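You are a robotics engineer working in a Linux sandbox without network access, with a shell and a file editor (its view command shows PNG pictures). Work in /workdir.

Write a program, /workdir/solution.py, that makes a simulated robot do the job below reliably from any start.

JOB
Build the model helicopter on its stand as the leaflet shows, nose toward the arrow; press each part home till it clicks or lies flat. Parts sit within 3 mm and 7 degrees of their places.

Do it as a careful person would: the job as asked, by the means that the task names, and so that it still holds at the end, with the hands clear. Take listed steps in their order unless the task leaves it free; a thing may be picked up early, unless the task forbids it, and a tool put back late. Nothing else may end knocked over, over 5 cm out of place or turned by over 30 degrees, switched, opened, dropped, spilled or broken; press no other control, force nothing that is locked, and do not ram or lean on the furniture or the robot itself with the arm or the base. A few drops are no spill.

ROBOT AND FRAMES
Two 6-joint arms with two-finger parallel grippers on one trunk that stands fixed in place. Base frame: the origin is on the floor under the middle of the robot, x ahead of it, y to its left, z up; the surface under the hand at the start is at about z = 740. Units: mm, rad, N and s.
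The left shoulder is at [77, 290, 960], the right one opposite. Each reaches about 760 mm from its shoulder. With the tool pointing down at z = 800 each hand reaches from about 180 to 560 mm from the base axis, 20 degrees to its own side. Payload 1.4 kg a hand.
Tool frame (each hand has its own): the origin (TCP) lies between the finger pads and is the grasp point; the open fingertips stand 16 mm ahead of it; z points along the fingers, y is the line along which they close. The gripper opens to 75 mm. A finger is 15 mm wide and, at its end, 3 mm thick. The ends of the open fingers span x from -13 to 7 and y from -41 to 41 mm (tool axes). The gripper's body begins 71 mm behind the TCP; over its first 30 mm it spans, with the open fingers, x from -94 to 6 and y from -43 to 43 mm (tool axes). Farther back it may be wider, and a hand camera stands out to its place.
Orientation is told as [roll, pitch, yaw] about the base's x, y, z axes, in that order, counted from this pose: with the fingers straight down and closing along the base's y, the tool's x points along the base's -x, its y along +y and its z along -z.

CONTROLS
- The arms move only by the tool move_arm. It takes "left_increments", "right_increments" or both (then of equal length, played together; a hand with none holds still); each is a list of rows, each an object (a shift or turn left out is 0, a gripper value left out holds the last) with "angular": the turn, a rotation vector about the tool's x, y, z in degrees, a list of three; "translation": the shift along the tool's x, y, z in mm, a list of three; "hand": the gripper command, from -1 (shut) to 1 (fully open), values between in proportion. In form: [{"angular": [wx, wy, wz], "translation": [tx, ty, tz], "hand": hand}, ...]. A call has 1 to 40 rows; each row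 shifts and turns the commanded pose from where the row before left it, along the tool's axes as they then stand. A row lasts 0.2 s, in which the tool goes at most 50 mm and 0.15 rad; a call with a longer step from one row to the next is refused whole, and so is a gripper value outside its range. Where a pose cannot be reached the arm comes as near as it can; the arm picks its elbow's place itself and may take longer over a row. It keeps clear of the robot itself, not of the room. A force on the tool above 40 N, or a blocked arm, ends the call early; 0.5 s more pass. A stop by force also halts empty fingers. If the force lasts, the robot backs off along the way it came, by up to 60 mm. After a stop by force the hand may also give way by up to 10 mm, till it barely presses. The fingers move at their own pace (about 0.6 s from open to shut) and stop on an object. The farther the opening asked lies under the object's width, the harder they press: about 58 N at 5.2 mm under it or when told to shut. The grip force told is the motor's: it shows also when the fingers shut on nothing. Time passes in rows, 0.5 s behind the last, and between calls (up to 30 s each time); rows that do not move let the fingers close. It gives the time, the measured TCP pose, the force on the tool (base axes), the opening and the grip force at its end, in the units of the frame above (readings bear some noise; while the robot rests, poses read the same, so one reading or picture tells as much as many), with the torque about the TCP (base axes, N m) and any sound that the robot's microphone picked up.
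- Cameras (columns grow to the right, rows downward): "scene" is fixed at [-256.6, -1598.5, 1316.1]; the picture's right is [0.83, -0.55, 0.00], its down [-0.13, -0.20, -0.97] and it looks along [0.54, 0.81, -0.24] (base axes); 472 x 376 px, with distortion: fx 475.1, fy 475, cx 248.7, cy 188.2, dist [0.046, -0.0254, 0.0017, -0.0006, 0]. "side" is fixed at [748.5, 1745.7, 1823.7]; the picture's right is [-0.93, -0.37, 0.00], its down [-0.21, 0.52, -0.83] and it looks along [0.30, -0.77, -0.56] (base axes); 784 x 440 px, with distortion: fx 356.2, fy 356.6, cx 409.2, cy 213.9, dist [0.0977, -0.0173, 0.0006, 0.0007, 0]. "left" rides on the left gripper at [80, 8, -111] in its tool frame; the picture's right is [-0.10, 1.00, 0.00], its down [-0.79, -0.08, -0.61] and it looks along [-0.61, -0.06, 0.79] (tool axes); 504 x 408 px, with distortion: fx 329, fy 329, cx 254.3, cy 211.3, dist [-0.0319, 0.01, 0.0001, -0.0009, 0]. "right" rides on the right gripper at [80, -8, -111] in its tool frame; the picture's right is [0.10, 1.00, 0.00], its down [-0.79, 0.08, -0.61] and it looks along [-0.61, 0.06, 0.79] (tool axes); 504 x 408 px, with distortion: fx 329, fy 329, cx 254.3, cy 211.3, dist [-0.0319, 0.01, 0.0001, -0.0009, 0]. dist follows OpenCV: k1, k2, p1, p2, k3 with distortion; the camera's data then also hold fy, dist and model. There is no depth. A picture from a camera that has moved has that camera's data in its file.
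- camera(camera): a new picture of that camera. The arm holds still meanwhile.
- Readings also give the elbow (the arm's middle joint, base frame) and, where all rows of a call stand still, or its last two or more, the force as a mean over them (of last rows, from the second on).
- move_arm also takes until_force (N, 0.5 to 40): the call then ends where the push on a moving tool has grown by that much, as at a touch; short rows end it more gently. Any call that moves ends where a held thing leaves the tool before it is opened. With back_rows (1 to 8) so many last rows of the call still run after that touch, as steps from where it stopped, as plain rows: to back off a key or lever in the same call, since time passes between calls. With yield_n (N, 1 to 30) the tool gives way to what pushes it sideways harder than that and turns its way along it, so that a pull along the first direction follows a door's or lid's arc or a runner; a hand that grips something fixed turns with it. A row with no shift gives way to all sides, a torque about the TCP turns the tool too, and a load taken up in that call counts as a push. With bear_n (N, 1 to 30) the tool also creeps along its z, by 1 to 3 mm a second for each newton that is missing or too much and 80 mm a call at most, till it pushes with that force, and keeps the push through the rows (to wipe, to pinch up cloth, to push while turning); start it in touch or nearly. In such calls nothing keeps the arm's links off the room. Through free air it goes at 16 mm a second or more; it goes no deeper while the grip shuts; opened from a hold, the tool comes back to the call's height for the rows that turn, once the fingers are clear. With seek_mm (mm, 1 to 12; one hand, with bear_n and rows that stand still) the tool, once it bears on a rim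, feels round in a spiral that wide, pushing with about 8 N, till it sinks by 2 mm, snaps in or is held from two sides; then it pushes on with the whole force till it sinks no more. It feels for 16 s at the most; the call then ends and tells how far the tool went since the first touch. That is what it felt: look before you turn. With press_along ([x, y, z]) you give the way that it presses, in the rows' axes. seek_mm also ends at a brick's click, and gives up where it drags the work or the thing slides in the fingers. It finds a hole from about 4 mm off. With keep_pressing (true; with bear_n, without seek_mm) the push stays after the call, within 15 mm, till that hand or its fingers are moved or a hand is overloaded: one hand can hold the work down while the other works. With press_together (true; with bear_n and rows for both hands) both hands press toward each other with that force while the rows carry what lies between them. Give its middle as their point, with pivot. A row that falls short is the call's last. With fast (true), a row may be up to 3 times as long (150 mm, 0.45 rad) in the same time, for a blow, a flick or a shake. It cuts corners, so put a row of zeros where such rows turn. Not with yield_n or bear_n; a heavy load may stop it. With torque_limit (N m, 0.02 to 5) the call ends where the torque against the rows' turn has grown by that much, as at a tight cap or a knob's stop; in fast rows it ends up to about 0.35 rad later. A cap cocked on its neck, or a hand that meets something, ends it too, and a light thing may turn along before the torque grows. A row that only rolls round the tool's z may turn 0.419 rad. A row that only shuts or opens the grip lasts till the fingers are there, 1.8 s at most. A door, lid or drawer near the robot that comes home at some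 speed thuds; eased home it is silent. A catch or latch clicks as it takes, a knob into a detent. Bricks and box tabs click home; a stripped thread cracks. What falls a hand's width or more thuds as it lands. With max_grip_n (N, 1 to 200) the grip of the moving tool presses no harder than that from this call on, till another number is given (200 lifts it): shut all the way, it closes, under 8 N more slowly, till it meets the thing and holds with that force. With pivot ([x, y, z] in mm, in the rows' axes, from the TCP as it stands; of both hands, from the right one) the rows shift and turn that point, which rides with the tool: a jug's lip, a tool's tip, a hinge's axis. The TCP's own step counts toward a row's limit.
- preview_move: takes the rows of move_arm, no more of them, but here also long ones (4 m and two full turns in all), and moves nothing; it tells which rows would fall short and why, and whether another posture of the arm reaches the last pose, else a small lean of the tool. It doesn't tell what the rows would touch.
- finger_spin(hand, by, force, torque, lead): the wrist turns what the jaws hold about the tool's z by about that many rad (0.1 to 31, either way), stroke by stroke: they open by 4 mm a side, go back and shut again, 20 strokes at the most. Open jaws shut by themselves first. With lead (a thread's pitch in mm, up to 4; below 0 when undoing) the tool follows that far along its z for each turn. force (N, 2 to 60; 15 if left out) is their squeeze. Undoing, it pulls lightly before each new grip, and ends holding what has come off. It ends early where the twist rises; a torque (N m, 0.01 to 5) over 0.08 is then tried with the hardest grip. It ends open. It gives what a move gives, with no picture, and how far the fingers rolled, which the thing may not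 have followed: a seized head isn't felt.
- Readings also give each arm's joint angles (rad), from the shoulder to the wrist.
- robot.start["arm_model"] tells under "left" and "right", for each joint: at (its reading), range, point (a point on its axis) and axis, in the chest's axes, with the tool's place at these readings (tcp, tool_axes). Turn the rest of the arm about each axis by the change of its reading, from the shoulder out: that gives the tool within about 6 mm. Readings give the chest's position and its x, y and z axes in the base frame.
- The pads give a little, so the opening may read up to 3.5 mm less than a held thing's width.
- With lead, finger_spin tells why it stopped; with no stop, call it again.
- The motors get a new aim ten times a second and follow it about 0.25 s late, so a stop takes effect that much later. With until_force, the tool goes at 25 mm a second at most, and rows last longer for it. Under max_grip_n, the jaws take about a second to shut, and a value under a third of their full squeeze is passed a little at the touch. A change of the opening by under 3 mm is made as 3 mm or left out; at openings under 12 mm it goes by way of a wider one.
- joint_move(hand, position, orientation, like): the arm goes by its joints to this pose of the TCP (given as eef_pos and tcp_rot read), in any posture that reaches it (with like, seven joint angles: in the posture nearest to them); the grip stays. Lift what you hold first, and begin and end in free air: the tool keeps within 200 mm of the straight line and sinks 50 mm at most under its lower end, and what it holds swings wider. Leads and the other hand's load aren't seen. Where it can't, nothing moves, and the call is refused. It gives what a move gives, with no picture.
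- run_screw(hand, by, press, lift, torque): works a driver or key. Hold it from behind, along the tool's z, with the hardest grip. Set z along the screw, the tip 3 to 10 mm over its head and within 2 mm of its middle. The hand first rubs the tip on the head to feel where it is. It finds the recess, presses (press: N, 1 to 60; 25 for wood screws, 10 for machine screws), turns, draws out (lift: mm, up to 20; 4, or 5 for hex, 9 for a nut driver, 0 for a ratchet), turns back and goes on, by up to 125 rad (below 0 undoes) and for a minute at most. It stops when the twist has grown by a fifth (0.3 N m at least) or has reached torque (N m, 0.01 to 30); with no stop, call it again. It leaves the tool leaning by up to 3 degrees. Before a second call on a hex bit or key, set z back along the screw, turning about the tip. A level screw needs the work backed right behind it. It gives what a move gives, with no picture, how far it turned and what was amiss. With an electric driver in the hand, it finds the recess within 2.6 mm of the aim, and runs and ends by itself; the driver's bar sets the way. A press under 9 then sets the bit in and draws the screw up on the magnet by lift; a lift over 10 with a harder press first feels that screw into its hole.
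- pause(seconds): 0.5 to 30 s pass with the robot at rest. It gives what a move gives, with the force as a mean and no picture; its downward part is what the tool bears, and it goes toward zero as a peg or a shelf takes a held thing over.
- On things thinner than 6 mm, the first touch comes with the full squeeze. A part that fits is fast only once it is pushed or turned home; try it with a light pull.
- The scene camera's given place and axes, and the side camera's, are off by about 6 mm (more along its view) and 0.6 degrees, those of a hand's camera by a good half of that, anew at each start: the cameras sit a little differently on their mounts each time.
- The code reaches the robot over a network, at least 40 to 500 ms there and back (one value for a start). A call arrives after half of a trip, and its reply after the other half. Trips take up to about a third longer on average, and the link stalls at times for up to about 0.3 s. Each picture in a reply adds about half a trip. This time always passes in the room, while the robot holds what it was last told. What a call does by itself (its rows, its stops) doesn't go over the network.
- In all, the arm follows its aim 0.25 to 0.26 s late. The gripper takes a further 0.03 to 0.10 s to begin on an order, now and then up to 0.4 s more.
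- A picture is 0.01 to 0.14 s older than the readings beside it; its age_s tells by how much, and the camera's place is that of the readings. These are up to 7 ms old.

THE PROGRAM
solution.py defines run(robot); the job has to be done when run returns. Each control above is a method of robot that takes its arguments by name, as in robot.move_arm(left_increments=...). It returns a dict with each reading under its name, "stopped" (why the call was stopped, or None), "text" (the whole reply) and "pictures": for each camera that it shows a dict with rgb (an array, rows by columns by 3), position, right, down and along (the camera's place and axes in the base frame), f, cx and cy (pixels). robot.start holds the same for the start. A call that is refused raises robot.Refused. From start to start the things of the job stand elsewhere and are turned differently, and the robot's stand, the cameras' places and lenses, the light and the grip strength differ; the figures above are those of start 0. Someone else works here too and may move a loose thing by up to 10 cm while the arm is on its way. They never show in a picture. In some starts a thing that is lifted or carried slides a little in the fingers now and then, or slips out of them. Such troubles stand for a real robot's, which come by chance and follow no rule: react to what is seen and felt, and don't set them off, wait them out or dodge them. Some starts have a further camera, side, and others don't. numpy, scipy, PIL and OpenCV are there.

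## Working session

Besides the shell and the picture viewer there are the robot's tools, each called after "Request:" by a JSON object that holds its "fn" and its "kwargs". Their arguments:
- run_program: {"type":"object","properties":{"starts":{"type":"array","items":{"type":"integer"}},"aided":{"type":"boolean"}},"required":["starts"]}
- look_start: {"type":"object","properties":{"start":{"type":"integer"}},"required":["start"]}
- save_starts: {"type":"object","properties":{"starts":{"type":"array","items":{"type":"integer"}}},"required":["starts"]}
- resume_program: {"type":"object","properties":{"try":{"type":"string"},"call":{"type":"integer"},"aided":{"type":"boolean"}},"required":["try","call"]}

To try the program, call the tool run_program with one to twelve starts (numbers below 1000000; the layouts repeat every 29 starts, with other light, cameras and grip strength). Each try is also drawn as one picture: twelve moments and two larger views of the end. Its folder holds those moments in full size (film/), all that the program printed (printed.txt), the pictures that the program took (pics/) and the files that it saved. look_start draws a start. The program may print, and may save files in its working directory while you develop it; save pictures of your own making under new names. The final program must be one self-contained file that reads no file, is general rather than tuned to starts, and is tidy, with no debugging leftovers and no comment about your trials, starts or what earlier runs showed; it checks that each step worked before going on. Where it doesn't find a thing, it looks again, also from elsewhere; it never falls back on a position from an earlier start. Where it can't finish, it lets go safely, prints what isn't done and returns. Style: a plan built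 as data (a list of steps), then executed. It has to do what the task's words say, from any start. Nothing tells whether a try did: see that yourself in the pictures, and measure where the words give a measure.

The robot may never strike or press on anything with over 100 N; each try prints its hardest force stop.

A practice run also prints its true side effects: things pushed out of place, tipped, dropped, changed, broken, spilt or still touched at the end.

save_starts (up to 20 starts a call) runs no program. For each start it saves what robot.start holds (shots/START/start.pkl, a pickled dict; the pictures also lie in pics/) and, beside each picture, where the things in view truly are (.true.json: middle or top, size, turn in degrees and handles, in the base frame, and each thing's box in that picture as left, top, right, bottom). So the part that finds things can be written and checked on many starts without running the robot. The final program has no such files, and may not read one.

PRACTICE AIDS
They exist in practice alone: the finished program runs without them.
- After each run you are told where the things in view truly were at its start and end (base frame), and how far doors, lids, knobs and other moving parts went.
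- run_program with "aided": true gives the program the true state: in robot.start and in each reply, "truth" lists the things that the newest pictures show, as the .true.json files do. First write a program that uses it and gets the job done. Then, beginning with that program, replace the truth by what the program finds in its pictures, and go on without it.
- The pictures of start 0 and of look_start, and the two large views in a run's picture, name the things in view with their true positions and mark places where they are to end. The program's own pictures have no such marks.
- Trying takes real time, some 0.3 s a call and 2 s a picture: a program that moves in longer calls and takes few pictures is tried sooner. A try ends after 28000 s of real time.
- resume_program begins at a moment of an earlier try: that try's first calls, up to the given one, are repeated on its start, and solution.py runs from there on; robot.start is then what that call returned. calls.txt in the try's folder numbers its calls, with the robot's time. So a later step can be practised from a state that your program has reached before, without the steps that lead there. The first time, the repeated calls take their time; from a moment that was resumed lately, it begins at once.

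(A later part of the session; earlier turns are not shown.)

```bash
cd /workdir; cat src/i_hand.py src/j_fitting.py
```

```text
from h_sight import *
# ---------------------------------------------------------------- moving a hand

PARKED = np.array([-0.7, -0.3, 2.0, 1.3, np.pi / 2, 0])
GRIP_FORCE, TOUCH = 40, 2.1
STIFFNESS = np.array([75, 75, 70, 10, 10, 8]) * 1000.0  # N mm / rad, joint by joint


class Trouble(Exception):
    """A move did not go as planned."""


class Dropped(Exception):
    """The part has left the fingers."""


class Hand:
    def __init__(self, robot, side, world):
        self.robot, self.side, self.world, self.cal = robot, side, world, world.cal
        self.held, self.parked, self.bias = None, False, np.zeros(6)
        self.table = table_colour([robot.start["pictures"][side]["rgb"]])
        self.note(robot.start)
        self.aim = self.q

    def note(self, reply):
        side = self.side
        R = Rotation.from_euler("xyz", reply[side + "_tcp_rot"]).as_matrix() @ FINGERS_DOWN
        self.q = backward(side, pose(R, reply[side + "_eef_pos"]))[0] + self.bias
        self.opening = max(0.0, reply[side + "_gripper_width"])
        self.force = np.array(reply.get(side + "_mean force", reply[side + "_contact_force"]))
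        self.stopped, self.short = reply.get("stopped"), "out of reach" in reply["text"]
        heard = "".join(line for line in reply["text"].splitlines() if line.startswith("heard"))
        self.world.clicks += heard.count("snap") - heard.count("pop")
        CLOCK[0] = reply["time"]  # DEV
        for line in reply["text"].split("\n"):  # DEV
            if line and not line.startswith(("left_", "right_", "left joints", "right joints", "time", "chest", "head", "stops so far")): log("   >", line.replace("out of reach, approached as far as the arm can", "OOR")[:200].split("; the commanded")[0])  # DEV

    @property
    def T(self):
        return self.cal.tool(self.side, self.q)

    def play(self, rows, **options):
        for first in range(0, len(rows), 40):
            try:
                self.note(self.robot.move_arm(**{self.side + "_increments": rows[first:first + 40]}, **options))
            except self.robot.Refused as refusal:
                raise Trouble("a move was refused: %s" % refusal)
            if self.held and "left the tool" in (self.stopped or ""):
                raise Dropped("the part has left the fingers")
            if self.stopped or self.short:
                return

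    def follow(self, postures, pace=45.0, start=None, wait=2, **options):
        """Goes in straight lines through the poses of these joint readings, by so many mm a row."""
        rows, last = [], forward(self.side, self.q if start is None else start)
        for goal in (forward(self.side, q) for q in postures):
            way, start = untwist(inv(last) @ goal), last
            count = int(max(norm(way[3:]) / pace, norm(way[:3]) / (0.0031 * pace))) + 1
            for i in range(count):
                step = untwist(inv(last) @ start @ twist(way * (i + 1) / count))
                rows.append({"angular": (step[:3] / DEG).tolist(), "translation": step[3:].tolist()})
                last = last @ twist(step)
        self.parked = False
        self.play(rows + [{}] * wait, **options)
        self.aim = self.q if self.stopped or self.short else postures[-1]

    def posture(self, T):
        return np.clip(self.cal.reading(self.side, T)[0], JOINT_LOW, JOINT_HIGH)

    def line(self, T, pace=12.0, **options):
        self.follow([self.posture(T)], pace, **options)

    def miss(self, T):
        return (T - self.T)[:3, 3]

    def home_in(self, T, across, upright):
        """Corrects for the joints' give until the tool is this near to a pose."""
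        for _ in range(5):
            miss = self.miss(T)
            near = norm(miss[:2]) < across and abs(miss[2]) < upright and norm(untwist(inv(self.T) @ T)[:3]) < 0.8 * DEG
            if near or self.force[2] > 5:
                break
            self.line(lifted(T, -0.4 * miss[2]))

    def reach(self, T):
        """Brings the empty hand down from over a tool pose, in steps; tells whether nothing was in its way."""
        self.home_in(backed(T, HOVER), 1.5, 6)
        for height in (20, 11, 3):
            if self.force[2] < 5:
                self.line(backed(T, height), 5)
        self.home_in(T, 1.2, 1.2)
        log("down", self.miss(T), self.stopped, self.force)  # DEV
        if self.force[2] > 5:
            self.line(backed(self.T, self.force[2] - 2))
        return norm(self.miss(T)) < 4.5

    def bodies(self, q, opening):
        T = self.cal.tool(self.side, q)
        return [(gripper(round(opening)), T)] + ([(self.held.kind.shape, T @ inv(self.held.grip))] if self.held else [])

    def outline(self, q, opening):
        bodies = self.bodies(q, opening)
        return np.vstack([move(T, shape.vertices) for shape, T in bodies] + [wrist_corners(self.side, bodies[0][1])])

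    def gap(self, q, opening):
        return min(self.world.gap(shape, T, 22) for shape, T in self.bodies(q, opening))

    def raised(self, q, height, inward):
        """A posture like q with everything above a height, drawn toward the shoulder by a share of the rise."""
        T, rise = forward(self.side, q), max(0, height - self.outline(q, self.opening)[:, 2].min())
        back = unit((shoulder(self.side) - T[:3, 3]) * (1, 1, 0))
        q = backward(self.side, shift(*(rise * (UP + inward * back))) @ T)[0] if rise else q
        return within_limits(q)

    def route(self, goal, opening):
        """Postures from here to a goal by way of two others: the lowest way that keeps clear of everything."""
        world, dice = self.world, np.random.default_rng(0)
        ends = [(forward(self.side, q)[:3, 3], self.gap(q, opening), self.outline(q, opening)[:, 2].min())
                for q in (self.q, goal)]
        crowding = max(world.crowding(self.outline(q, opening)) for q in (self.q, goal))

        def postures(corners):
            corners = [self.q, *corners, goal]
            return np.vstack([np.linspace(a, b, int(np.abs((b - a) * (1.6, 1.6, 1.3, 1, 1, 1)).max() / 0.075) + 2)[1:]
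                              for a, b in zip(corners, corners[1:])])

        def cheaper(best, corners, cost):
            for q in postures(corners):
                if cost >= best[0]:
                    return best
                points, place = self.outline(q, opening), forward(self.side, q)[:3, 3]
                wanted = min([22] + [there + 0.15 * norm(place - end) - 1.5 for end, there, _ in ends])
                floor = min([world.safe_height - 12] + [low + 0.4 * norm((place - end)[:2]) - 4 for end, _, low in ends])
                cost += (max(0, wanted - self.gap(q, opening)) / 3) ** 2 + (max(0, floor - points[:, 2].min()) / 10) ** 2
                cost += 0.2 * max(0, world.crowding(points) - crowding)
            return (cost, corners) if cost < best[0] else best

        best = np.inf, []
        for height, inward in product(np.arange(world.safe_height, TABLE + 260, 35), (0.1, 0.6, 1.3)):
            if best[0] > 0.1 + (height - world.safe_height) / 400:
                corners = np.array([self.raised(q, height, inward) for q in (self.q, goal)])
                best = cheaper(best, corners, (height - world.safe_height) / 400)
        first = best[0]  # DEV
        for _ in range(150):
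            if best[0] > 1.2:
                change = dice.normal(size=(2, 6)) * (0.15, 0.15, 0.15, 0.25, 0.25, 0.5) * dice.random((2, 1))
                best = cheaper(best, within_limits(best[1] + change), 0.5)
        if first > 1.2: log("route cost", first, best[0])  # DEV
        return list(postures(best[1]))

    def travel(self, T, opening=None):
        """Goes through free air to a tool pose; the empty fingers take an opening."""
        goal, opening = self.posture(T), self.opening if self.held or opening is None else opening
        if opening < self.opening - 3:
            self.open(opening)
        for near in (12, 25, 25):
            direct = norm(self.miss(T)) < near and np.abs(goal - self.q).max() < near / 80
            self.follow([goal] if direct else self.route(goal, self.opening), 20 if direct else 45)
            there = not self.stopped and (direct or norm(self.miss(T)) < 5)
            if there or self.stopped:
                break
        if not there:
            self.world.blocked.append((self.side, T))
            raise Trouble("the %s hand cannot get to where it is needed" % self.side)
        if opening > self.opening + 3:
            self.open(opening)

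    def beside(self, T):
        """A tool pose a little above and beside another, from which the camera sees another background."""
        q = self.posture(T)
        q = self.raised(q, self.outline(q, self.opening)[:, 2].min() + 30, 0.4)
        aside = max((q + (turn, 0, 0, 0, 0, 0) for turn in (-0.05, 0.05)), key=lambda q: self.gap(q, self.opening))
        return self.cal.tool(self.side, aside)

    def stages(self, T):
        """The poses on the way down to a tool pose: first one at which the hand is above all loose parts, if there is room."""
        q = self.raised(self.posture(T), TABLE + 58, 0.1)
        high = self.cal.tool(self.side, q)
        return [high, T] if high[2, 3] > T[2, 3] + 12 and self.gap(q, self.widest(T) or 25) > 8 else [T]

    def widest(self, T):
        """The widest opening, for the best view, that leaves room round the fingers at a tool pose."""
        return next((opening for opening in (75, 55, 40) if self.world.gap(gripper(opening), T, 7) >= 7
                     and hull_points(T, opening)[:, 2].min() > TABLE + 7), None)

    def retreat(self):
        """Draws the open hand off a part and opens it wide for a look."""
        self.line(backed(self.T, HOVER))
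        if (self.widest(self.T) or 0) > self.opening + 3:
            self.open(self.widest(self.T))

    def park(self):
        if not self.parked:
            self.travel(self.cal.tool(self.side, PARKED))
            self.parked = True

    def open(self, width, wait=0):
        self.play([{"hand": float(np.clip(width / 37.5 - 1, -1, 1))}] + [{}] * wait)

    def shut(self):
        self.play([{"hand": -1.0}], max_grip_n=GRIP_FORCE)

    def release(self, margin):
        """Lets go of the held part; one that can roll first comes to rest between the fingers."""
        width, rolls, self.held = self.held.width, self.held.kind.folds == ROUND and abs((self.T @ inv(self.held.grip))[2, 2]) < 0.7, None
        if rolls:
            self.open(width + 5, wait=10)
        self.open(width + margin)

    def picture(self):
        """A picture from the hand at rest; the hand's readings are brought into line with the camera's."""
        for _ in range(4):
            data = self.robot.camera(camera=self.side)["pictures"][self.side]
            picture = Picture(data, self.side, self.opening, self.table, self.held)
            if norm((forward(self.side, picture.q) - forward(self.side, self.q - self.bias))[:3, 3]) < 1.8:
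                break
            log("moving")  # DEV
            self.note(self.robot.pause(seconds=0.5))
        self.bias, self.aim, self.q = self.bias + picture.q - self.q, self.aim + picture.q - self.q, picture.q
        picture.number = len(SHOTS); SHOTS.append(dict(truth=self.robot.truth, data=dict(data), side=self.side, opening=self.opening, table=self.table, time=CLOCK[0])); keep(SHOTS)  # DEV
        return picture

    def give(self, force):
        """How far the soft joints must be aimed beyond their readings for the held part's foot to push with a force."""
        T, points, axes = chain(self.side, self.q)
        return np.cross(axes, move(T, inv(self.held.grip)[:3, 3]) - points) @ force / STIFFNESS

    def lower(self, tool, floor, steer=True):
        """Goes down toward a tool pose in short steps, till the load bears or the hand is this high over the pose."""
        for _ in range(30):
            if self.force[2] > TOUCH or -self.miss(tool)[2] < floor:
                break
            if steer and self.force[2] < 1:
                self.aim = self.q
            level = min(self.cal.tool(self.side, q)[2, 3] for q in (self.q, self.aim)) - 2.8
            self.follow([self.posture(lifted(tool, level - tool[2, 3]))], 3, self.aim)

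    def lean(self, T, force, pace=4.0):
        """Aims at a tool pose and, beyond it, at a push with a force."""
        self.follow([self.posture(T) + self.give(force)], pace, self.aim)

    def bear(self, force):
        """Brings the downward push up to a force, and eases any push to the side."""
        self.follow([self.aim + self.give((self.force - force * UP) * (0.4, 0.4, 1))], 5.0, self.aim, 3)

    def relax(self):
        """Brings the arm's aim back to where the tool is, so that it no longer pushes."""
        for _ in range(3):
            self.follow([self.q], 8.0, self.aim)
            if self.force[2] < 2.5:
                break
SHOTS = []  # DEV
def keep(shots):  # DEV
    with open("rgb%03d.pkl" % ((len(shots) - 1) // 50 * 50), "ab") as f: pickle.dump([shots[-1]["data"].pop("rgb")], f)  # DEV
from i_hand import *
# ---------------------------------------------------------------- fitting a part by feel

FLEX = 0.25  # mm that the readings sink for each newton without the part moving
NUDGE = 6.0
NEARLY_HOME = 4.7


class Fitting:
    """One try at putting the held part into its seat."""

    def __init__(self, hand, step, seat):
        self.hand, self.step, self.seat, self.tool = hand, step, seat, seat @ hand.held.grip
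        self.clicks, self.pressed = hand.world.clicks, False

    def offset(self):
        return (self.hand.T @ inv(self.hand.held.grip) - self.seat)[:3, 3]

    def height(self):
        return self.offset()[2] + FLEX * max(0, self.hand.force[2])

    def astray(self):
        """Whether the part is so far off its line that it must have slipped off the rim."""
        return norm(self.offset()[:2]) > 7.5

    def state(self, tag, *a):  # DEV
        x = untwist(inv(self.seat) @ self.hand.T @ inv(self.hand.held.grip))  # DEV
        log(tag, x[:3] / DEG, self.offset(), "h", self.height(), "F", self.hand.force, *a)  # DEV

    def land(self):
        """Lowers the part till it touches, or till it is past the rim and then as far as it slides."""
        hand, entry = self.hand, self.step.entry
        for height in (8, 5):
            if hand.force[2] < TOUCH:
                hand.line(lifted(self.tool, entry + height), 3)
        hand.lower(self.tool, max(entry - 5, 0))
        self.state("land")  # DEV
        if self.height() < entry - 4.5:
            self.slide()

    def slide(self):
        """Slides the part down as far as it goes under a light push."""
        hand = self.hand
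        tool = shift(*self.offset()[:2] / 2, 0) @ self.tool
        for _ in range(8):
            hand.lower(tool, -3, steer=False)
            before = self.height()
            self.state("low")  # DEV
            if before < 2 or self.astray():
                break
            hand.lean(hand.T, -NUDGE * UP)
            if self.height() > before - 1.5:
                break
        self.state("slide")  # DEV

    def feel(self, reach):
        """Rubs the part lightly to and fro over the rim, in a star; tells whether it has dropped in."""
        hand, rim = self.hand, self.height()
        push, drag, bias = TOUCH, 0.8, np.zeros(3)
        start = np.arctan2(-self.offset()[1], -self.offset()[0])
        for leg in range(14):
            spot = reach * rz(start + leg * 160 * DEG)[:, 0]
            way = unit((spot - self.offset()) * (1, 1, 0))
            hand.lean(shift(*spot) @ lifted(self.tool, rim), drag * way + bias - push * UP)
            self.state("leg", spot[:2], "drag", drag, "push", push)  # DEV
            if self.height() < rim - 2.2:
                return True
            if self.astray():
                break
            miss = (spot - self.offset()) * (1, 1, 0)
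            drag = np.clip(drag + 0.12 * miss @ way, 0, 2.5)
            bias += 0.06 * miss
            push += 0.5 * (TOUCH - hand.force[2])
        return False

    def home(self):
        if self.step.clicks:
            return self.hand.world.clicks > self.clicks
        return -4.5 < self.height() < 2.8 and self.hand.force[2] > 3.5 and not self.astray()

    def press(self):
        """Presses harder and harder till the part is home and all that should have clicked has done so."""
        hand, due = self.hand, sum(step.clicks for step in self.hand.world.done() + (self.step,))
        self.pressed = True
        hand.lean(hand.T, -NUDGE * UP)
        for force in (8, 13, 18, 23, 28, 32, 35):
            hand.bear(force)
            self.state("press %d" % force)  # DEV
            home = self.home()
            if home and hand.world.clicks >= due or self.height() < -4.5:
                break
        hand.relax()
        self.state("relaxed")  # DEV
        return home

    def complete(self, reach):
        """Works the part past each rim that stops it and presses it home; tells whether it is there."""
        self.land()
        rim, entry = self.height(), self.step.entry
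        if rim < min(NEARLY_HOME, 0.62 * entry):
            return self.press()
        for _ in range(3):
            if not self.feel(reach) or self.astray():
                break
            self.slide()
            if self.height() - max(0, rim - entry) < NEARLY_HOME:
                return self.press()
        return self.height() < min(entry - 2, NEARLY_HOME + 1.5) and self.press()

    def withdraw(self):
        self.hand.relax()
        self.hand.line(lifted(self.tool, self.step.entry + 13), 6)
```

```bash
cd /workdir; cat src/k_job.py
```

```text
from j_fitting import *
# ---------------------------------------------------------------- looking round

# Tool poses from which the left hand overlooks its half of the table: x, y, z, heading and lean; the right one mirrors them.
OVERLOOKS = [(240, 130, 980, 0, 0), (390, 110, 970, 0, 0), (490, 110, 950, -10, 12), (435, 375, 950, 10, 18),
             (390, 430, 970, 0, 0), (240, 440, 980, 0, 0)]
PATCHES = [(330, 100), (510, 100), (690, 100), (690, 340), (510, 380), (330, 380)]
SEARCH_ORDER = [[FRAME], [GEAR], [CANOPY], [UPPER_ROTOR], [LOWER_ROTOR], [BLOCK, BLOCK_WITH_SHAFT], [SHAFT], [TAIL],
                [BATTERY], [FLYBAR], [MOTOR], [MOTOR], [RECEIVER], [SWASHPLATE], [SPACER]]


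def most_unlike(postures, first, count):
    """So many postures that differ as much as they can, beginning at a share of the list."""
    chosen = postures[int(first * len(postures)):][:1]
    while len(chosen) < min(count, len(postures)):
        chosen.append(max(postures, key=lambda q: norm(np.array(chosen) - q).min()))
    return chosen


class Scout:
    """Moves the hands' cameras about to find things."""

    def __init__(self, robot):
        self.world, self.dice = World(), np.random.default_rng(0)
        self.cal, self.sight = self.world.cal, Sight(self.world)
        self.hands = {side: Hand(robot, side, self.world) for side in SIDE}

    def use(self, side):
        """One hand at work, with the other out of its way."""
        for hand in self.hands.values():
            if hand.side != side:
                hand.park()
        return self.hands[side]

    def sides(self):
        """The two sides, first that of the hand which is at work."""
        return sorted(SIDE, key=lambda side: self.hands[side].parked)

    def visit(self, hand, postures, openings=repeat(75)):
        """Pictures from those of these postures that the hand can get to."""
        for q, opening in zip(postures, openings):
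            if hand.gap(q, opening) > 12:
                try:
                    self.use(hand.side).travel(self.cal.tool(hand.side, q), opening)
                except Trouble:
                    log("cannot visit")  # DEV
                    continue
                yield hand.picture()

    def overlook(self, hand, places):
        s = SIDE[hand.side]
        tools = [pose(rz(s * heading * DEG) @ ry(-lean * DEG) @ FINGERS_DOWN, (x, s * y, z)) for x, y, z, heading, lean in places]
        return list(self.visit(hand, map(hand.posture, tools)))

    def viewpoints(self, hand, point, distances):
        """Postures from which the hand's camera has a point in plain view, the steepest views first."""
        mount, toward = self.cal.mount(hand.side), point - shoulder(hand.side)
        sight = mount[:3, :3] @ (0, -0.25, 0.97)
        tools = []
        for lean, heading, distance in product((-10, -25, 5, -40, 20, 35, 50), np.arange(-100, 101, 20), distances):
            R = rz(np.arctan2(toward[1], toward[0]) + heading * DEG) @ ry(-lean * DEG) @ FINGERS_DOWN
            tools.append(pose(R, point - R @ (mount[:3, 3] + distance * sight)))
        tools = np.array(tools)
        points = hull_points(tools, 75.0)
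        good = points[..., 2].min(1) > self.world.safe_height - 5
        good &= self.world.crowding(points) + self.world.strain(hand.side, tools) < 1.2
        return [q for q in self.cal.reading(hand.side, tools[good])[0] if hand.gap(q, 75) > 20]

    def circle(self, hand, point, distances=(200, 260)):
        """Two pictures of a point from different sides."""
        postures = self.viewpoints(hand, point, distances)
        return self.visit(hand, most_unlike(postures[:len(postures) // 2 + 2], self.dice.random(), 2))

    def views(self, hand, point):
        """A picture from where the hand is, then others of a point, as far as they are asked for."""
        yield hand.picture()
        yield from self.circle(hand, point)

    def calibrate(self, hand):
        """Looks at the stand from many sides, and at the fingers at several openings."""
        postures = self.viewpoints(hand, self.world.stand.T[:3, 3], (260, 320))
        if len(postures) < 15:
            postures += self.viewpoints(hand, self.world.stand.T[:3, 3], (370, 420))
        for picture in self.visit(hand, sorted(most_unlike(postures, 0.3, 6), key=lambda q: q[5]), (75, 50, 26, 12, 50, 75)):
            self.sight.learn_mount(picture)
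            self.sight.measure(picture, self.world.stand)

    def survey(self):
        """Finds the stand, learns the arms' errors on it, and finds the parts."""
        pictures = []
        for hand in self.hands.values():
            own = self.overlook(hand, OVERLOOKS[::-1])
            hand.table = table_colour([picture.rgb for picture in own])
            for picture in own:
                picture.table = hand.table
            self.sight.learn_mount(own[0])
            if not self.world.stand:
                self.sight.find_model(own)
            pictures += own
        if not self.world.stand and not self.look_round(self.sight.find_model):
            raise Trouble("the stand is nowhere to be seen")
        self.sight.map_ground(pictures, 115)
        for side in self.sides():
            self.calibrate(self.hands[side])
        for kinds in SEARCH_ORDER:
            if kinds != [SHAFT] or not self.world.loose(SHAFT):
                self.sight.find(kinds, pictures)
        self.sight.map_ground(pictures, 35)
        self.world.safe_height = TABLE + 65

    def look_round(self, finds):
        """Looks over the whole table, then at each patch of it, till a search of the pictures succeeds."""
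        pictures = []
        for side in self.sides():
            pictures += self.overlook(self.hands[side], OVERLOOKS)
            if finds(pictures):
                return True
        return any(finds(list(self.circle(self.hands[side], np.array([x, SIDE[side] * y, TABLE]), (260, 320))))
                   for side, (x, y) in product(self.sides(), PATCHES))

    def look_near(self, hand, kind, point):
        """Looks for a part near a point, from ever more sides; gives it if it is found."""
        pictures = []
        for picture in self.views(hand, np.r_[point[:2], TABLE]):
            pictures.append(picture)
            found = self.sight.find([kind], pictures, point, 130, tumbled=True, least=0.55 - 0.1 * len(pictures))
            if found:
                return found

    def confirm(self, hand, part):
        """Where the hand sees a loose part, or None if that is not near its place; then it is looked for nearby."""
        before = part.T
        for picture in self.views(hand, move(before, part.kind.shape.middle)):
            if self.sight.shows(picture, part):
                break
            log("hidden")  # DEV
        seen = self.sight.locate(picture, part)
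        if seen is not None and part.kind.alike(before, seen):
            return part.kind.nearest(seen, before)
        log("not there")  # DEV
        self.world.things.remove(part)
        found = self.sight.find([part.kind], [picture], before[:3, 3], 130, tumbled=True)
        if found and part.kind.alike(before, found.T):
            self.world.things[-1] = part
            return part.kind.nearest(found.T, before)
        self.world.illusions.append(part)
        if not found:
            self.look_near(hand, part.kind, before[:3, 3])


# ---------------------------------------------------------------- the job

class Builder(Scout):
    """Carries out the steps of the plan."""

    def __init__(self, robot):
        super().__init__(robot)
        self.early_moves_left, self.refits_left = dict.fromkeys(PLAN, 4), dict.fromkeys(PLAN, 2)
        self.sought_in_vain, self.unchecked = set(), []

    def holder(self):
        return next((hand for hand in self.hands.values() if hand.held), None)

    def approach(self, side, part, tool):
        """Goes over a tool pose at a part, looking from high and then from low; gives how its place is to be corrected, or None."""
        hand, before, above = self.use(side), part.T, backed(tool, HOVER)
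        for place in hand.stages(above):
            hand.travel(place, hand.widest(above) or 25)
            seen = self.confirm(hand, part)
            if seen is None:
                return None
        if norm(hand.miss(above)) > 15:
            hand.travel(above, hand.widest(above) or 25)
        return seen @ inv(before)

    def push(self, part, push):
        hand, correction = self.hands[push.side], self.approach(push.side, part, push.tool)
        if correction is not None:
            hand.open(0)
            if hand.reach(correction @ push.tool):
                hand.line(correction @ push.end, 4, until_force=12)
            log("pushed", hand.miss(correction @ push.end), hand.stopped)  # DEV
            hand.retreat()
            self.world.things.remove(part)
            self.look_near(hand, part.kind, push.after[:3, 3])

    def take(self, step, part, pick):
        hand, correction = self.hands[pick.side], self.approach(pick.side, part, pick.tool)
        if correction is None:
            return
        pick.tool, pick.part = correction @ pick.tool, correction @ pick.part
        hand.open(pick.opening)
        if hand.reach(pick.tool):
            hand.shut()
            log("shut", hand.miss(pick.tool), "width", hand.opening, pick.width, hand.force)  # DEV
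            hand.held = self.sight.measure_grip(hand.picture(), step, part, pick)
        if hand.held:
            self.world.things.remove(part)
            hand.line(lifted(hand.T, max(HOVER, part.sunk + 18)))
        else:
            log("missed", hand.miss(pick.tool), hand.opening, hand.force)  # DEV
            self.world.mishaps.append((part.kind, pick.grip))
            self.world.illusions.append(part)
            hand.open(pick.opening)
            hand.retreat()
            self.confirm(hand, part)

    def carry(self, hand, T):
        """Brings the held part to a tool pose; gives a picture from there if the part still sits about as it did."""
        held, before, pictures = hand.held, hand.held.grip, []
        for goal in (hand.beside(T), T):
            self.use(hand.side).travel(goal)
            pictures.append(hand.picture())
        if hand.opening < held.width - 4.5 or not self.sight.follow_grip(pictures[1].shared_with(pictures[0]), held):
            raise Dropped("the fingers are empty")
        change = held.kind.offset(inv(before), inv(held.grip))
        return pictures[1] if norm(change[:3]) < 6 * DEG and norm(change[3:]) < 5 else None

    def leave(self, pick):
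        """Puts the held part down on the table."""
        hand = self.hands[pick.side]
        if self.carry(hand, lifted(pick.tool, 20)):
            self.set_down(hand, pick.part, pick.station.T, pick.opening - pick.width)

    def set_down(self, hand, T, rest, margin):
        """Lowers the held part to a pose on the table and lets go; it is then looked for where it should come to rest."""
        held, part, tool = hand.held, Thing(hand.held.kind, rest), T @ hand.held.grip
        hand.line(lifted(tool, 9))
        hand.lower(tool, -9)
        hand.relax()
        log("set down", hand.miss(tool), hand.stopped, hand.force)  # DEV
        hand.release(margin)
        self.world.things.append(part)
        hand.retreat()
        if self.confirm(hand, part) is None:
            self.world.mishaps.append((held.kind, held.planned))

    def put_back(self):
        """Puts the held part down where it was taken from."""
        hand = self.holder()
        held = hand.held
        self.world.mishaps.append((held.kind, held.planned))
        self.use(hand.side).travel(lifted(held.origin @ held.grip, HOVER + 10))
        self.set_down(hand, held.origin, held.origin, TAKE_MARGIN)

    def seat(self, step, pick):
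        """Makes one try at putting the held part into its seat; after three, it has to be taken anew."""
        hand, world = self.hands[pick.side], self.world
        held, picture = hand.held, self.carry(hand, lifted(pick.tool, step.entry + 12))
        if not picture:
            return
        model = self.sight.fit_model(picture)
        if model.quality < GOOD_FIT and not held.stand_checked:
            log("stand?")  # DEV
            held.stand_checked = True
            self.look_round(self.sight.find_model)
            return
        seat = step.kind.nearest(self.sight.seat(picture, model, step), pick.part)
        if norm((seat - pick.part)[:3, 3]) > 10 and norm((seat - world.seat(step))[:3, 3]) < 8:
            return
        fitting = Fitting(hand, step, seat)
        try:
            if not fitting.complete(reach=2.5 + 1.5 * held.tries):
                fitting.withdraw()
                held.tries += 1
                self.unchecked = [part for part in world.fitted if part.kind is step.covers and fitting.pressed]
                if held.tries == 3 or self.unchecked:
                    world.mishaps.append((step.kind, held.planned))
                    held.fits = False
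                return
        except Dropped:
            log("DROPPED at the seat")  # DEV
        hand.release(LEAVE_MARGIN)
        hand.retreat()
        part = world.build(step)
        if not (step.clicks and world.clicks > fitting.clicks):
            self.inspect(hand, part)
        else: self.sight.misplacement(hand.picture(), part)  # DEV

    def inspect(self, hand, part):
        """Looks at a fitted part that has not clicked; one that is missing or sits badly counts as loose again."""
        world, step = self.world, part.step
        offsets = (self.sight.misplacement(picture, part) for picture in self.views(hand, move(part.T, part.kind.shape.middle)))
        offset = next((offset for offset in offsets if offset is not None), None)
        if offset is None:
            log("missing")  # DEV
            world.unbuild(part)
        elif (step.clicks or offset[5] > 3.5 or norm(offset[:3]) > 5.5 * DEG) and self.refits_left[step]:
            log("refit")  # DEV
            self.refits_left[step] -= 1
            world.unbuild(part)
            world.things.append(Thing(step.kind, part.T @ twist(offset), sunk=max(1, step.entry - offset[5])))

    def take_stock(self):
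        """Checks fitted parts that may have been disturbed, and looks for parts that are lost."""
        world = self.world
        while self.unchecked:
            self.inspect(self.hands[self.sides()[0]], self.unchecked.pop())
        for kind in world.missing():
            needed_now = kind is world.todo()[0].kind and not world.loose(kind)
            if needed_now or kind not in self.sought_in_vain:
                log("search", kind.name)  # DEV
                if not self.look_round(lambda pictures: self.sight.find([kind], pictures, tumbled=True)):
                    self.sought_in_vain.add(kind)
                    if needed_now:
                        raise Trouble("the %s is nowhere to be seen" % kind.name)

    def early_moves(self):
        """The later steps' parts that the growing model would shut in, each with the cost and the moves that fetch it in time."""
        world, todo = self.world, self.world.todo()
        for i, step in enumerate(todo[1:], 1):
            if not self.early_moves_left[step] or any(other.kind is step.kind for other in todo[i + 1:]):
                continue
            for part in world.loose(step.kind):
                if part.later is None:
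                    part.later = Planner(world.after(todo[:i], part), step, part).solve()[0]
                if part.later > 15:
                    cost, moves = Planner(world, step, part).solve()
                    if cost < part.later - 1.5 and (cost < 17 or i == 1
                                                    or cost < Planner(world.after(todo[:1], part), step, part).solve()[0] - 0.3):
                        yield cost, moves, step, part

    def next_moves(self):
        """What to do next: a step, its loose part if none is held, and the moves that bring that to its seat."""
        if self.holder():
            held = self.holder().held
            return held.step, None, Planner(self.world, held.step, held=held).solve()[1]
        self.take_stock()
        step, ways = self.world.todo()[0], list(self.early_moves())
        ways = ways or [(*Planner(self.world, step, part).solve(), step, part) for part in self.world.loose(step.kind)]
        _, moves, chosen, part = min(ways, key=lambda way: way[0])
        self.early_moves_left[chosen] -= chosen is not step
        return chosen, part, moves

    def act(self, step, part, moves):
        """Makes the first of the moves."""
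        log("==", step.kind.name, describe(moves))  # DEV
        if not moves and not part:
            self.put_back()
        elif not moves:
            self.world.things.remove(part)
            self.world.illusions.append(part)
            raise Trouble("no way was found to bring the %s to its place" % step.kind.name)
        elif isinstance(moves[0], Push):
            self.push(part, moves[0])
        elif part:
            self.take(step, part, moves[0])
        elif moves[0].station.seat:
            self.seat(step, moves[0])
        else:
            self.leave(moves[0])

    def do(self, step):
        """Works till the step's part is home."""
        troubles = 0
        for _ in range(40):
            if step in self.world.done():
                return
            checkpoint(self)  # DEV
            try:
                self.act(*self.next_moves())
            except Dropped:
                log("DROPPED")  # DEV
                hand = self.holder()
                held, hand.held = hand.held, None
                self.look_near(hand, held.kind, (hand.T @ inv(held.grip))[:3, 3])
            except Trouble as trouble:
                log("TROUBLE", trouble)  # DEV
                troubles += 1
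                if troubles > 4:
                    raise
        raise Trouble("the %s would not go into its place" % step.kind.name)

    def stand_clear(self):
        """Puts down what is still held and parks both hands."""
        for action in [self.put_back] * bool(self.holder()) + [self.hands[side].park for side in self.sides()]:
            try:
                action()
            except (Trouble, Dropped) as trouble:
                print("While standing clear:", trouble)

    def undone(self):
        """What is still to be done, in words."""
        loose = self.world.clicks < sum(step.clicks for step in self.world.done())
        return ["fit the " + step.kind.name for step in self.world.todo()] + ["press home a part that has not clicked"] * loose


def describe(moves):  # DEV
    lean = lambda T: '%+d' % (np.degrees(np.arccos(min(1, -T[2, 2]))) * (-1 if T[2, 0] > 0 else 1)) + ('/t%d' % np.degrees(np.arcsin(T[2, 1])) if abs(T[2, 1]) > .05 else '')  # DEV
    return ' '.join('PUSH:' + a.side[0] + lean(a.tool) + '@%d' % norm((a.end - a.tool)[:3, 3]) if isinstance(a, Push) else a.side[0] + lean(a.tool) + ('s%d' % (a.skew / DEG) if a.skew else '') + 'w%d' % a.width for a in moves)  # DEV


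def run(robot):
    robot, Builder = Counter(robot), begin  # DEV
    builder = Builder(robot)
    try:
        builder.survey()
        for step in PLAN:
            if PLAN.index(step) >= STEPS: break  # DEV
            builder.do(step)
    except Trouble as trouble:
        print("Stopped:", trouble)
    except Exception:  # DEV
        import traceback; traceback.print_exc(file=__import__("sys").stdout)  # DEV
    builder.stand_clear()
    print("Not done: " + "; ".join(builder.undone()) if builder.undone() else "The helicopter is built.")
    finish()  # DEV
```

```bash
cd /workdir; cat src/z_dev.py; cat build.py; cat dev/sm.py; cat e8.py
```

```text
from k_job import *  # DEV
STEPS, RESUME, CHECKS, CALLS = 14, None, [], [0]  # DEV
import io, base64, zlib  # DEV
class Counter:  # DEV
    def __init__(self, robot): self.r, self.start, self.Refused = robot, robot.start, robot.Refused  # DEV
    def __getattr__(self, name):  # DEV
        def call(**a):  # DEV
            CALLS[0] += 1  # DEV
            reply = getattr(self.r, name)(**a); self.truth = reply.get("truth")  # DEV
            return reply  # DEV
        return call  # DEV
def checkpoint(builder):  # DEV
    names = {id(k): n for n, k in globals().items() if isinstance(k, Kind) or n in ("Builder", "World", "Calibration", "Thing", "Landmark", "Sight", "Hand", "Held", "Fitted")}; names.update({id(s): i for i, s in enumerate(PLAN)})  # DEV
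    class P(pickle.Pickler):  # DEV
        def persistent_id(self, o): return "robot" if isinstance(o, Counter) else names.get(id(o))  # DEV
    builder.__dict__.pop("survey", None); f = io.BytesIO(); P(f).dump((builder, CALLS[0], CLOCK[0]))  # DEV
    CHECKS.append((CALLS[0], len(builder.world.fitted), bool(builder.holder()), zlib.compress(f.getvalue()))); log("CHECK", CALLS[0])  # DEV
def restore(blob, robot):  # DEV
    class U(pickle.Unpickler):  # DEV
        def persistent_load(self, n): return robot if n == "robot" else PLAN[n] if isinstance(n, int) else globals()[n]  # DEV
    return U(io.BytesIO(zlib.decompress(blob))).load()  # DEV
def begin(robot):  # DEV
    OUT[0] = open("log.txt", "w")  # DEV
    if not RESUME: return Builder(robot)  # DEV
    builder, CALLS[0], CLOCK[0] = restore(base64.b64decode(RESUME), robot); builder.survey = lambda: None  # DEV
    return upgrade(builder)  # DEV
def upgrade(b):  # DEV
    for k, v in dict(dice=np.random.default_rng(0), sought_in_vain=set(), unchecked=[]).items(): b.__dict__.setdefault(k, v)  # DEV
    b.world.__dict__.setdefault("blocked", [])  # DEV
    for p, s in zip(b.world.fitted, PLAN): p.__dict__.setdefault("step", s)  # DEV
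    return b  # DEV
def finish():  # DEV
    pickle.dump((SHOTS, EVENTS, CHECKS), open("log.pkl", "wb")); print("%d MB, cpu %.0f, time %.0f, calls %d, pictures %d" % (__import__("resource").getrusage(0).ru_maxrss // 1024, time.process_time(), CLOCK[0], CALLS[0], len(SHOTS)))  # DEV
"""python build.py [final] [extra.py]: concatenates src/*.py into solution.py"""
import glob,sys,re
final='final' in sys.argv;out=[]
for f in sorted(glob.glob('/workdir/src/[a-z]_*.py')):
    L=[l for l in open(f).read().split('\n') if not re.match(r'from [a-z]_\w+ import \*',l) and not(final and l.rstrip().endswith('# DEV'))]
    out.append('\n'.join(L).strip('\n'))
s='\n\n\n'.join(out)+'\n'
s=re.sub(r'\n{4,}','\n\n\n',s)
for a in sys.argv[1:]:
    if a.endswith('.py'): s+='\n'+open(a).read()
    elif a.startswith('@'):
        import pickle,base64
        run,call=a[1:].split(':');C=pickle.load(open((glob.glob('/workdir/runs/%s/log.pkl'%run)+glob.glob('/workdir/runs/%s*/log.pkl'%run))[0],'rb'))[2]
        c=[c for c in C if c[0]==int(call)][-1];print(c[:3]);s+='RESUME=%r\n'%base64.b64encode(c[3])
    elif '=' in a: s+=a+'\n'
compile(s,'s','exec');open('/workdir/solution.py','w').write(s);print(len(s.split('\n')),'lines')
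"""python dev/sm.py RUNPREFIX [from-kind]: one line per move"""
import sys,glob,re
for f in sorted(glob.glob('/workdir/runs/%s*/log.txt'%sys.argv[1])):
    print('#####',f.split('/')[-2]);out=[];legs=0;on=len(sys.argv)<3
    def add(s):
        if out: out[-1]+=' '+s
    for l in open(f):
        t,l=l[:5].strip(),re.sub(r'\s+',' ',l[6:].strip()).replace('[ ','[').replace(' ]',']').replace('-0. ','0 ').replace('. ',' ').replace('.]',']')
        h=re.search(r' h (\S+)',l)
        if l.startswith('leg'): legs+=1;continue
        if legs: add('L%d'%legs);legs=0
        if l.startswith('CHECK'): ck=l[6:]
        elif l.startswith('=='): on=on or sys.argv[2] in l;out.append('%s/%s %s:'%(t,ck,l[3:])) if on else 0
        elif l.startswith('land'):
            if out: out[-1]=re.sub(r' \|\S+$','',out[-1])
            add('|%.0f'%float(h[1]))
        elif l.startswith('slide'):
            if out: out[-1]=re.sub(r' s[-\d]+$','',out[-1])
            add('s%.0f'%float(h[1]))
        elif l.startswith('press'): last=l.split()[1]
        elif l.startswith('relaxed'): add('P%s h%.1f'%(last,float(h[1])))
        elif l.startswith('> heard'): add(l[9:].upper())
        elif l.startswith('RESULT'): add('R'+l[l.index('['):])
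        elif l.startswith('grip'): add('q'+l.split(' q ')[1].split()[0])
        elif l.startswith('held q'): hq=l
        elif l.startswith('slid'): add('SLID('+hq[7:]+')')
        elif l.startswith('down'):
            if 'None' not in l or abs(float(l.split(']')[0].split()[-1]))>5: add(l[:70])
        elif l.startswith(('model','locate','shut','set down','moving','low')): pass
        elif out: (add('{'+l[:90]+'}') if not out[-1].endswith(l[:90]+'}') else 0)
        elif on and not l.startswith('find'): print(t,l[:100])
    print('\n'.join(o[:420] for o in out))
def run(robot):
    robot = Counter(robot); b = begin(robot); st = [s for s in PLAN if s.kind is UPPER_ROTOR][0]
    for _ in range(8):
        checkpoint(b)
        try:
            if b.holder(): b.act(*b.next_moves())
            else:
                if not b.world.loose(st.kind): b.take_stock()
                p = b.world.loose(st.kind)[0]
                if p.T[2, 2] > 0.9: break
                b.act(st, p, Planner(b.world, st, p).solve()[1])
        except (Dropped, Trouble) as e:
            log("EXC", e)
            if isinstance(e, Dropped): b.holder().held = None
    finish()
```

```bash
cd /workdir; python dev/sm.py 034_start51 canopy | cut -c1-330 | head -20; grep -n "CHECK 483" runs/034_start51/log.txt; awk '/CHECK 483/{f=1} f{print; n++} n>60{exit}' runs/034_start51/log.txt | cut -c1-220
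```

```text
##### 034_start51
945/442 canopy l-10w46 l-10w46: q0.57
978/456 canopy l-10w46 l-14w46 l-14w46:
1004/470 canopy l-14w46 l-14w46: q0.5
1024/483 canopy l-14w46: |11 s6 L2 s1 {> left hand OOR: row 6 (row 6: the arm would meet the robot's body; short by 5.0 mm and 0.} {> left hand OOR: row 1 (row 1: the arm would meet the robot's body; short by 5.0 mm and 0.} P35 h0.6
1080/516 canopy l-15w46 l-4w46 l-4w46: R[0 0 0 0 0 0] q 0.78 0.00 R[0 0 0 0 0 0] q 0.78 0.00 {stand moved} R[-0.5 -0.3 -0.1 -1.7 3.1 -4.1] q 0.68 0.93
1112/530 canopy l+10w46 l+10w46: q0.72
1137/547 canopy l+9w45: |10 s5 L14 {> stopped in row 4 (left hand): the force on the tool passed its limit at 40 N (the readin} P35 h0.5
1214/589 canopy l+9w45 l+10w46 l+10w46: R[0 0 0 0 0 0] q 0.66 0.00 R[0 0 0 0 0 0] q 0.66 0.00 R[-0.1 -0.6 -0.6 -0.9 0.5 1.9] q 0.62 0.73
1244/603 canopy l+10w46 l+10w46: q0.73
1269/619 canopy l+9w45: |12 s2 SNAP P18 h-0.1 R[0.8 -0.7 -0.8 0.9 2.5 0.5] q 0.63 0.81
1308/643 tail boom r+57/t44w5 r+52/t-45w5 l+10w15 l+10w15: q0.76
1344/657 tail boom r+52/t-44w4 l+10w15 l+10w15: {not there} {find tail boom 0.51 0.14 0.15 0.09 0.12 0.07 0.08 0.08 0.08 0.09 0.05 [360.2 252.1 748.8]}
1381/676 tail boom l-44/t34w5 l-57/t-55w5 l+10w15 l+10w15: q0.55
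1425/692 tail boom l-57/t-54w4 l+10w15 l+10w15: {not there} {find tail boom 0.67 0.66 0.19 0.19 0.28 0.11 0.10 0.07 0.11 0.09 [380.8 244.2 740]}
1456/706 tail boom l+10w15 l+10w15: q0.77
1485/719 tail boom l+10w15: |7 L6 s1 SNAP P18 h-1.1 R[0.2 0.5 -0.3 -1.9 0.3 2.2] q 0.62 0.68
1538/745 swashplate r+25w24 r+25w24: q0.94
1579/765 swashplate r+25w23: |61 s0 P8 h0.2 R[0.4 -0.3 0 0.4 0.7 -0.7] q 0.65 0.91
1642/804 lower rotor PUSH:l-29/t28@146 l+40w17 l+40w17 l-4w17 l-4w17: {pushed [-2.6 -0.7 -0.1] None} {find lower rotor 0.61 0.21 0.18 0.29 0.19 0.15 0.27 0.23 0.19 0.22 0.14 0.14 0.15 [634.6 1}
248: 1024 CHECK 483
 1024 CHECK 483
 1024 == canopy l-14w46
 1032    held q 0.62 0.67 186 [ 0.1  0.4  0.2 -1.2 -0.   1.8]
 1032    model [-0.3 -0.1  0.1 -1.  -0.3  0.4] q 0.66 875
 1032    locate frame [-0.   0.2 -0.4 -1.   0.5  0.2] q 0.66 210
 1042 land [-0.  -0.  -0.2] [ 0.4 -0.8 11. ] h 11.16 F [ 0.4 -0.5  0.5]
 1047 low [-0.1 -0.3 -0.1] [ 1.  -1.3  5.4] h 6.26 F [-0.9  0.6  3.4]
 1049 slide [-0.1 -0.3 -0.4] [ 0.6 -0.7  4.5] h 6.33 F [-0.1 -0.8  7.2]
 1051 leg [-0.1 -0.5 -0.5] [0.3 0.4 5.1] h 5.68 F [ 0.7 -1.6  2.4] [-1.6  1.9] drag 0.8 push 2.1
 1054 leg [ 0.5  0.8 -0.1] [-3.  -1.1  1.8] h 2.02 F [-0.6  1.5  0.8] [ 0.9 -2.3] drag 1.09 push 1.96
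 1056 low [ 0.1 -0.5 -0.2] [-0.8 -0.2  0.5] h 1.37 F [-0.4 -0.2  3.3]
 1056 slide [ 0.1 -0.5 -0.2] [-0.8 -0.2  0.5] h 1.37 F [-0.4 -0.2  3.3]
 1060 press 8 [ 0.2 -0.4 -0.5] [-2.6 -1.  -0.5] h 1.37 F [ 0.7 -0.8  7.6]
 1062 press 13 [ 0.3 -0.5 -0.4] [-2.7  0.5 -1.6] h 1.38 F [-0.3 -0.7 12. ]
 1064 press 18 [ 0.6 -0.7 -0.5] [-3.1  1.3 -3. ] h 1.44 F [-2.   0.6 17.8]
 1066    > left hand OOR: row 6 (row 6: the arm would meet the robot's body; short by 5.0 mm and 0.017 rad)
 1066 press 23 [ 0.9 -0.6 -0.6] [-4.7  3.  -4.7] h 0.69 F [-0.2  0.6 21.7]
 1067    > left hand OOR: row 1 (row 1: the arm would meet the robot's body; short by 5.0 mm and 0.017 rad)
 1067 press 28 [ 0.9 -0.6 -0.6] [-4.7  3.  -4.6] h 0.79 F [-0.5  1.  21.7]
 1068    > left hand OOR: row 1 (row 1: the arm would meet the robot's body; short by 5.0 mm and 0.017 rad)
 1068 press 32 [ 0.9 -0.6 -0.6] [-4.7  3.  -4.6] h 0.59 F [-0.3  0.2 20.9]
 1069    > left hand OOR: row 1 (row 1: the arm would meet the robot's body; short by 5.0 mm and 0.017 rad)
 1069 press 35 [ 0.9 -0.6 -0.6] [-4.7  3.  -4.6] h 0.69 F [-1.4  0.1 21.3]
 1074 relaxed [ 0.9 -0.6 -0.6] [-4.6  3.1 -4.6] h 0.59 F [-0.8  0.1 20.9]
 1080 CHECK 516
 1080 == canopy l-15w46 l-4w46 l-4w46
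 1092    held q 0.5 0.5 171 [-0.4 -2.4  0.3 -0.6  0.1  2.6]
 1100 set down [-0.   0.2 -2.5] None [-0.1 -0.1 -0.3]
 1104 CHECK 530
 1104    model [-0.  -0.  -0.4  0.  -0.6  0. ] q 0.78 37
 1104    locate battery [0. 0. 0. 0. 0. 0.] q 0.0 0
 1104 RESULT battery [-0. -0. -0.  0.  0.  0.] q 0.78 0.00
 1104    locate battery [0. 0. 0. 0. 0. 0.] q 0.0 0
 1104    locate battery [0. 0. 0. 0. 0. 0.] q 0.0 0
 1104 RESULT battery [-0. -0. -0.  0.  0.  0.] q 0.78 0.00
 1112    model [-0.1 -0.  -1.8 -1.8  0.1  0.1] q 0.68 1321
 1112 stand moved
 1112    locate battery [-0.5 -0.3 -0.1 -1.7  3.1 -4.1] q 0.93 31
 1112 RESULT battery [-0.5 -0.3 -0.1 -1.7  3.1 -4.1] q 0.68 0.93
 1112 == canopy l+10w46 l+10w46
 1133 down [ 0.5  0.2 -0.6] None [ 0.6 -0.3  0.3]
 1134 shut [ 1.1 -0.8 -0.2] width 45.4 46.4 [0.3 0.1 0.2]
 1134 grip [ 0.2  0.   1.  -0.3 -0.1  0.1] q 0.72 249 [np.float64(0.72), np.float64(0.72)]
 1137 CHECK 547
 1137 == canopy l+9w45
 1144    held q 0.75 0.74 250 [-0.2  0.1  0.2 -0.2  0.   0.3]
 1144    model [-0.   0.   1.   1.1 -0.  -0.2] q 0.72 255
 1144    locate frame [-0.   0.1 -1.   0.2  0.3  0.1] q 0.73 32
 1155 land [ 0.1 -0.2 -0.1] [ 0.1  0.4 10.3] h 10.42 F [-0.1  0.1  0.4]
 1160 low [-0.1 -0.3 -0.3] [0.1 0.2 5.7] h 6.34 F [-0.5  0.4  2.6]
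 1162 slide [ 1.  -1.4 -0.1] [2.9 3.5 3.3] h 4.99 F [-0.5 -0.5  6.9]
 1164 leg [ 0.6 -0.5  0.2] [-0.2 -0.2  4.8] h 5.53 F [-0.4  1.4  2.8] [-1.6 -1.9] drag 0.8 push 2.1
 1166 leg [ 1.1 -0.8 -0.1] [2.7 3.6 4.8] h 5.41 F [-2.9 -0.3  2.4] [2.2 1.3] drag 1.07 push 1.73
 1168 leg [-0.1 -0.5  0.3] [-0.4 -2.   5.1] h 5.55 F [1.  0.  1.8] [-2.5 -0.5] drag 0.86 push 1.57
 1170 leg [ 0.7 -0.7  0.2] [2.6 1.5 5.1] h 5.72 F [-1.1 -0.8  2.4] [ 2.5 -0.4] drag 0.94 push 1.71
 1172 leg [ 0.3 -0.6 -0.1] [-1.6 -0.1  4.7] h 5.29 F [ 0.4 -0.2  2.5] [-2.2  1.2] drag 0.82 push 1.57
 1174 leg [ 0.2 -0.8  0.1] [ 3.4 -2.5  4.8] h 5.31 F [-1.5  1.1  2.2] [ 1.6 -1.9] drag 0.88 push 1.39
 1176 leg [ 0.2 -0.7 -0.2] [0.5 1.4 4.7] h 5.37 F [ 1.2 -1.4  2.8] [-0.9  2.3] drag 0.66 push 1.34
 1179 leg [-0.2 -0.1  0.2] [-1.8 -3.6  5.7] h 5.88 F [-1.   1.4  0.9] [ 0.  -2.5] drag 0.86 push 0.99
 1181 leg [ 0.5 -0.5 -0.7] [0.8 2.  4.7] h 5.43 F [-1.  -1.2  2.8] [0.8 2.4] drag 0.7 push 1.6
 1183 leg [ 0.  -0.3  0.1] [-1.8 -3.5  5.1] h 5.69 F [-1.   1.9  2.2] [-1.6 -1.9] drag 0.75 push 1.27
```

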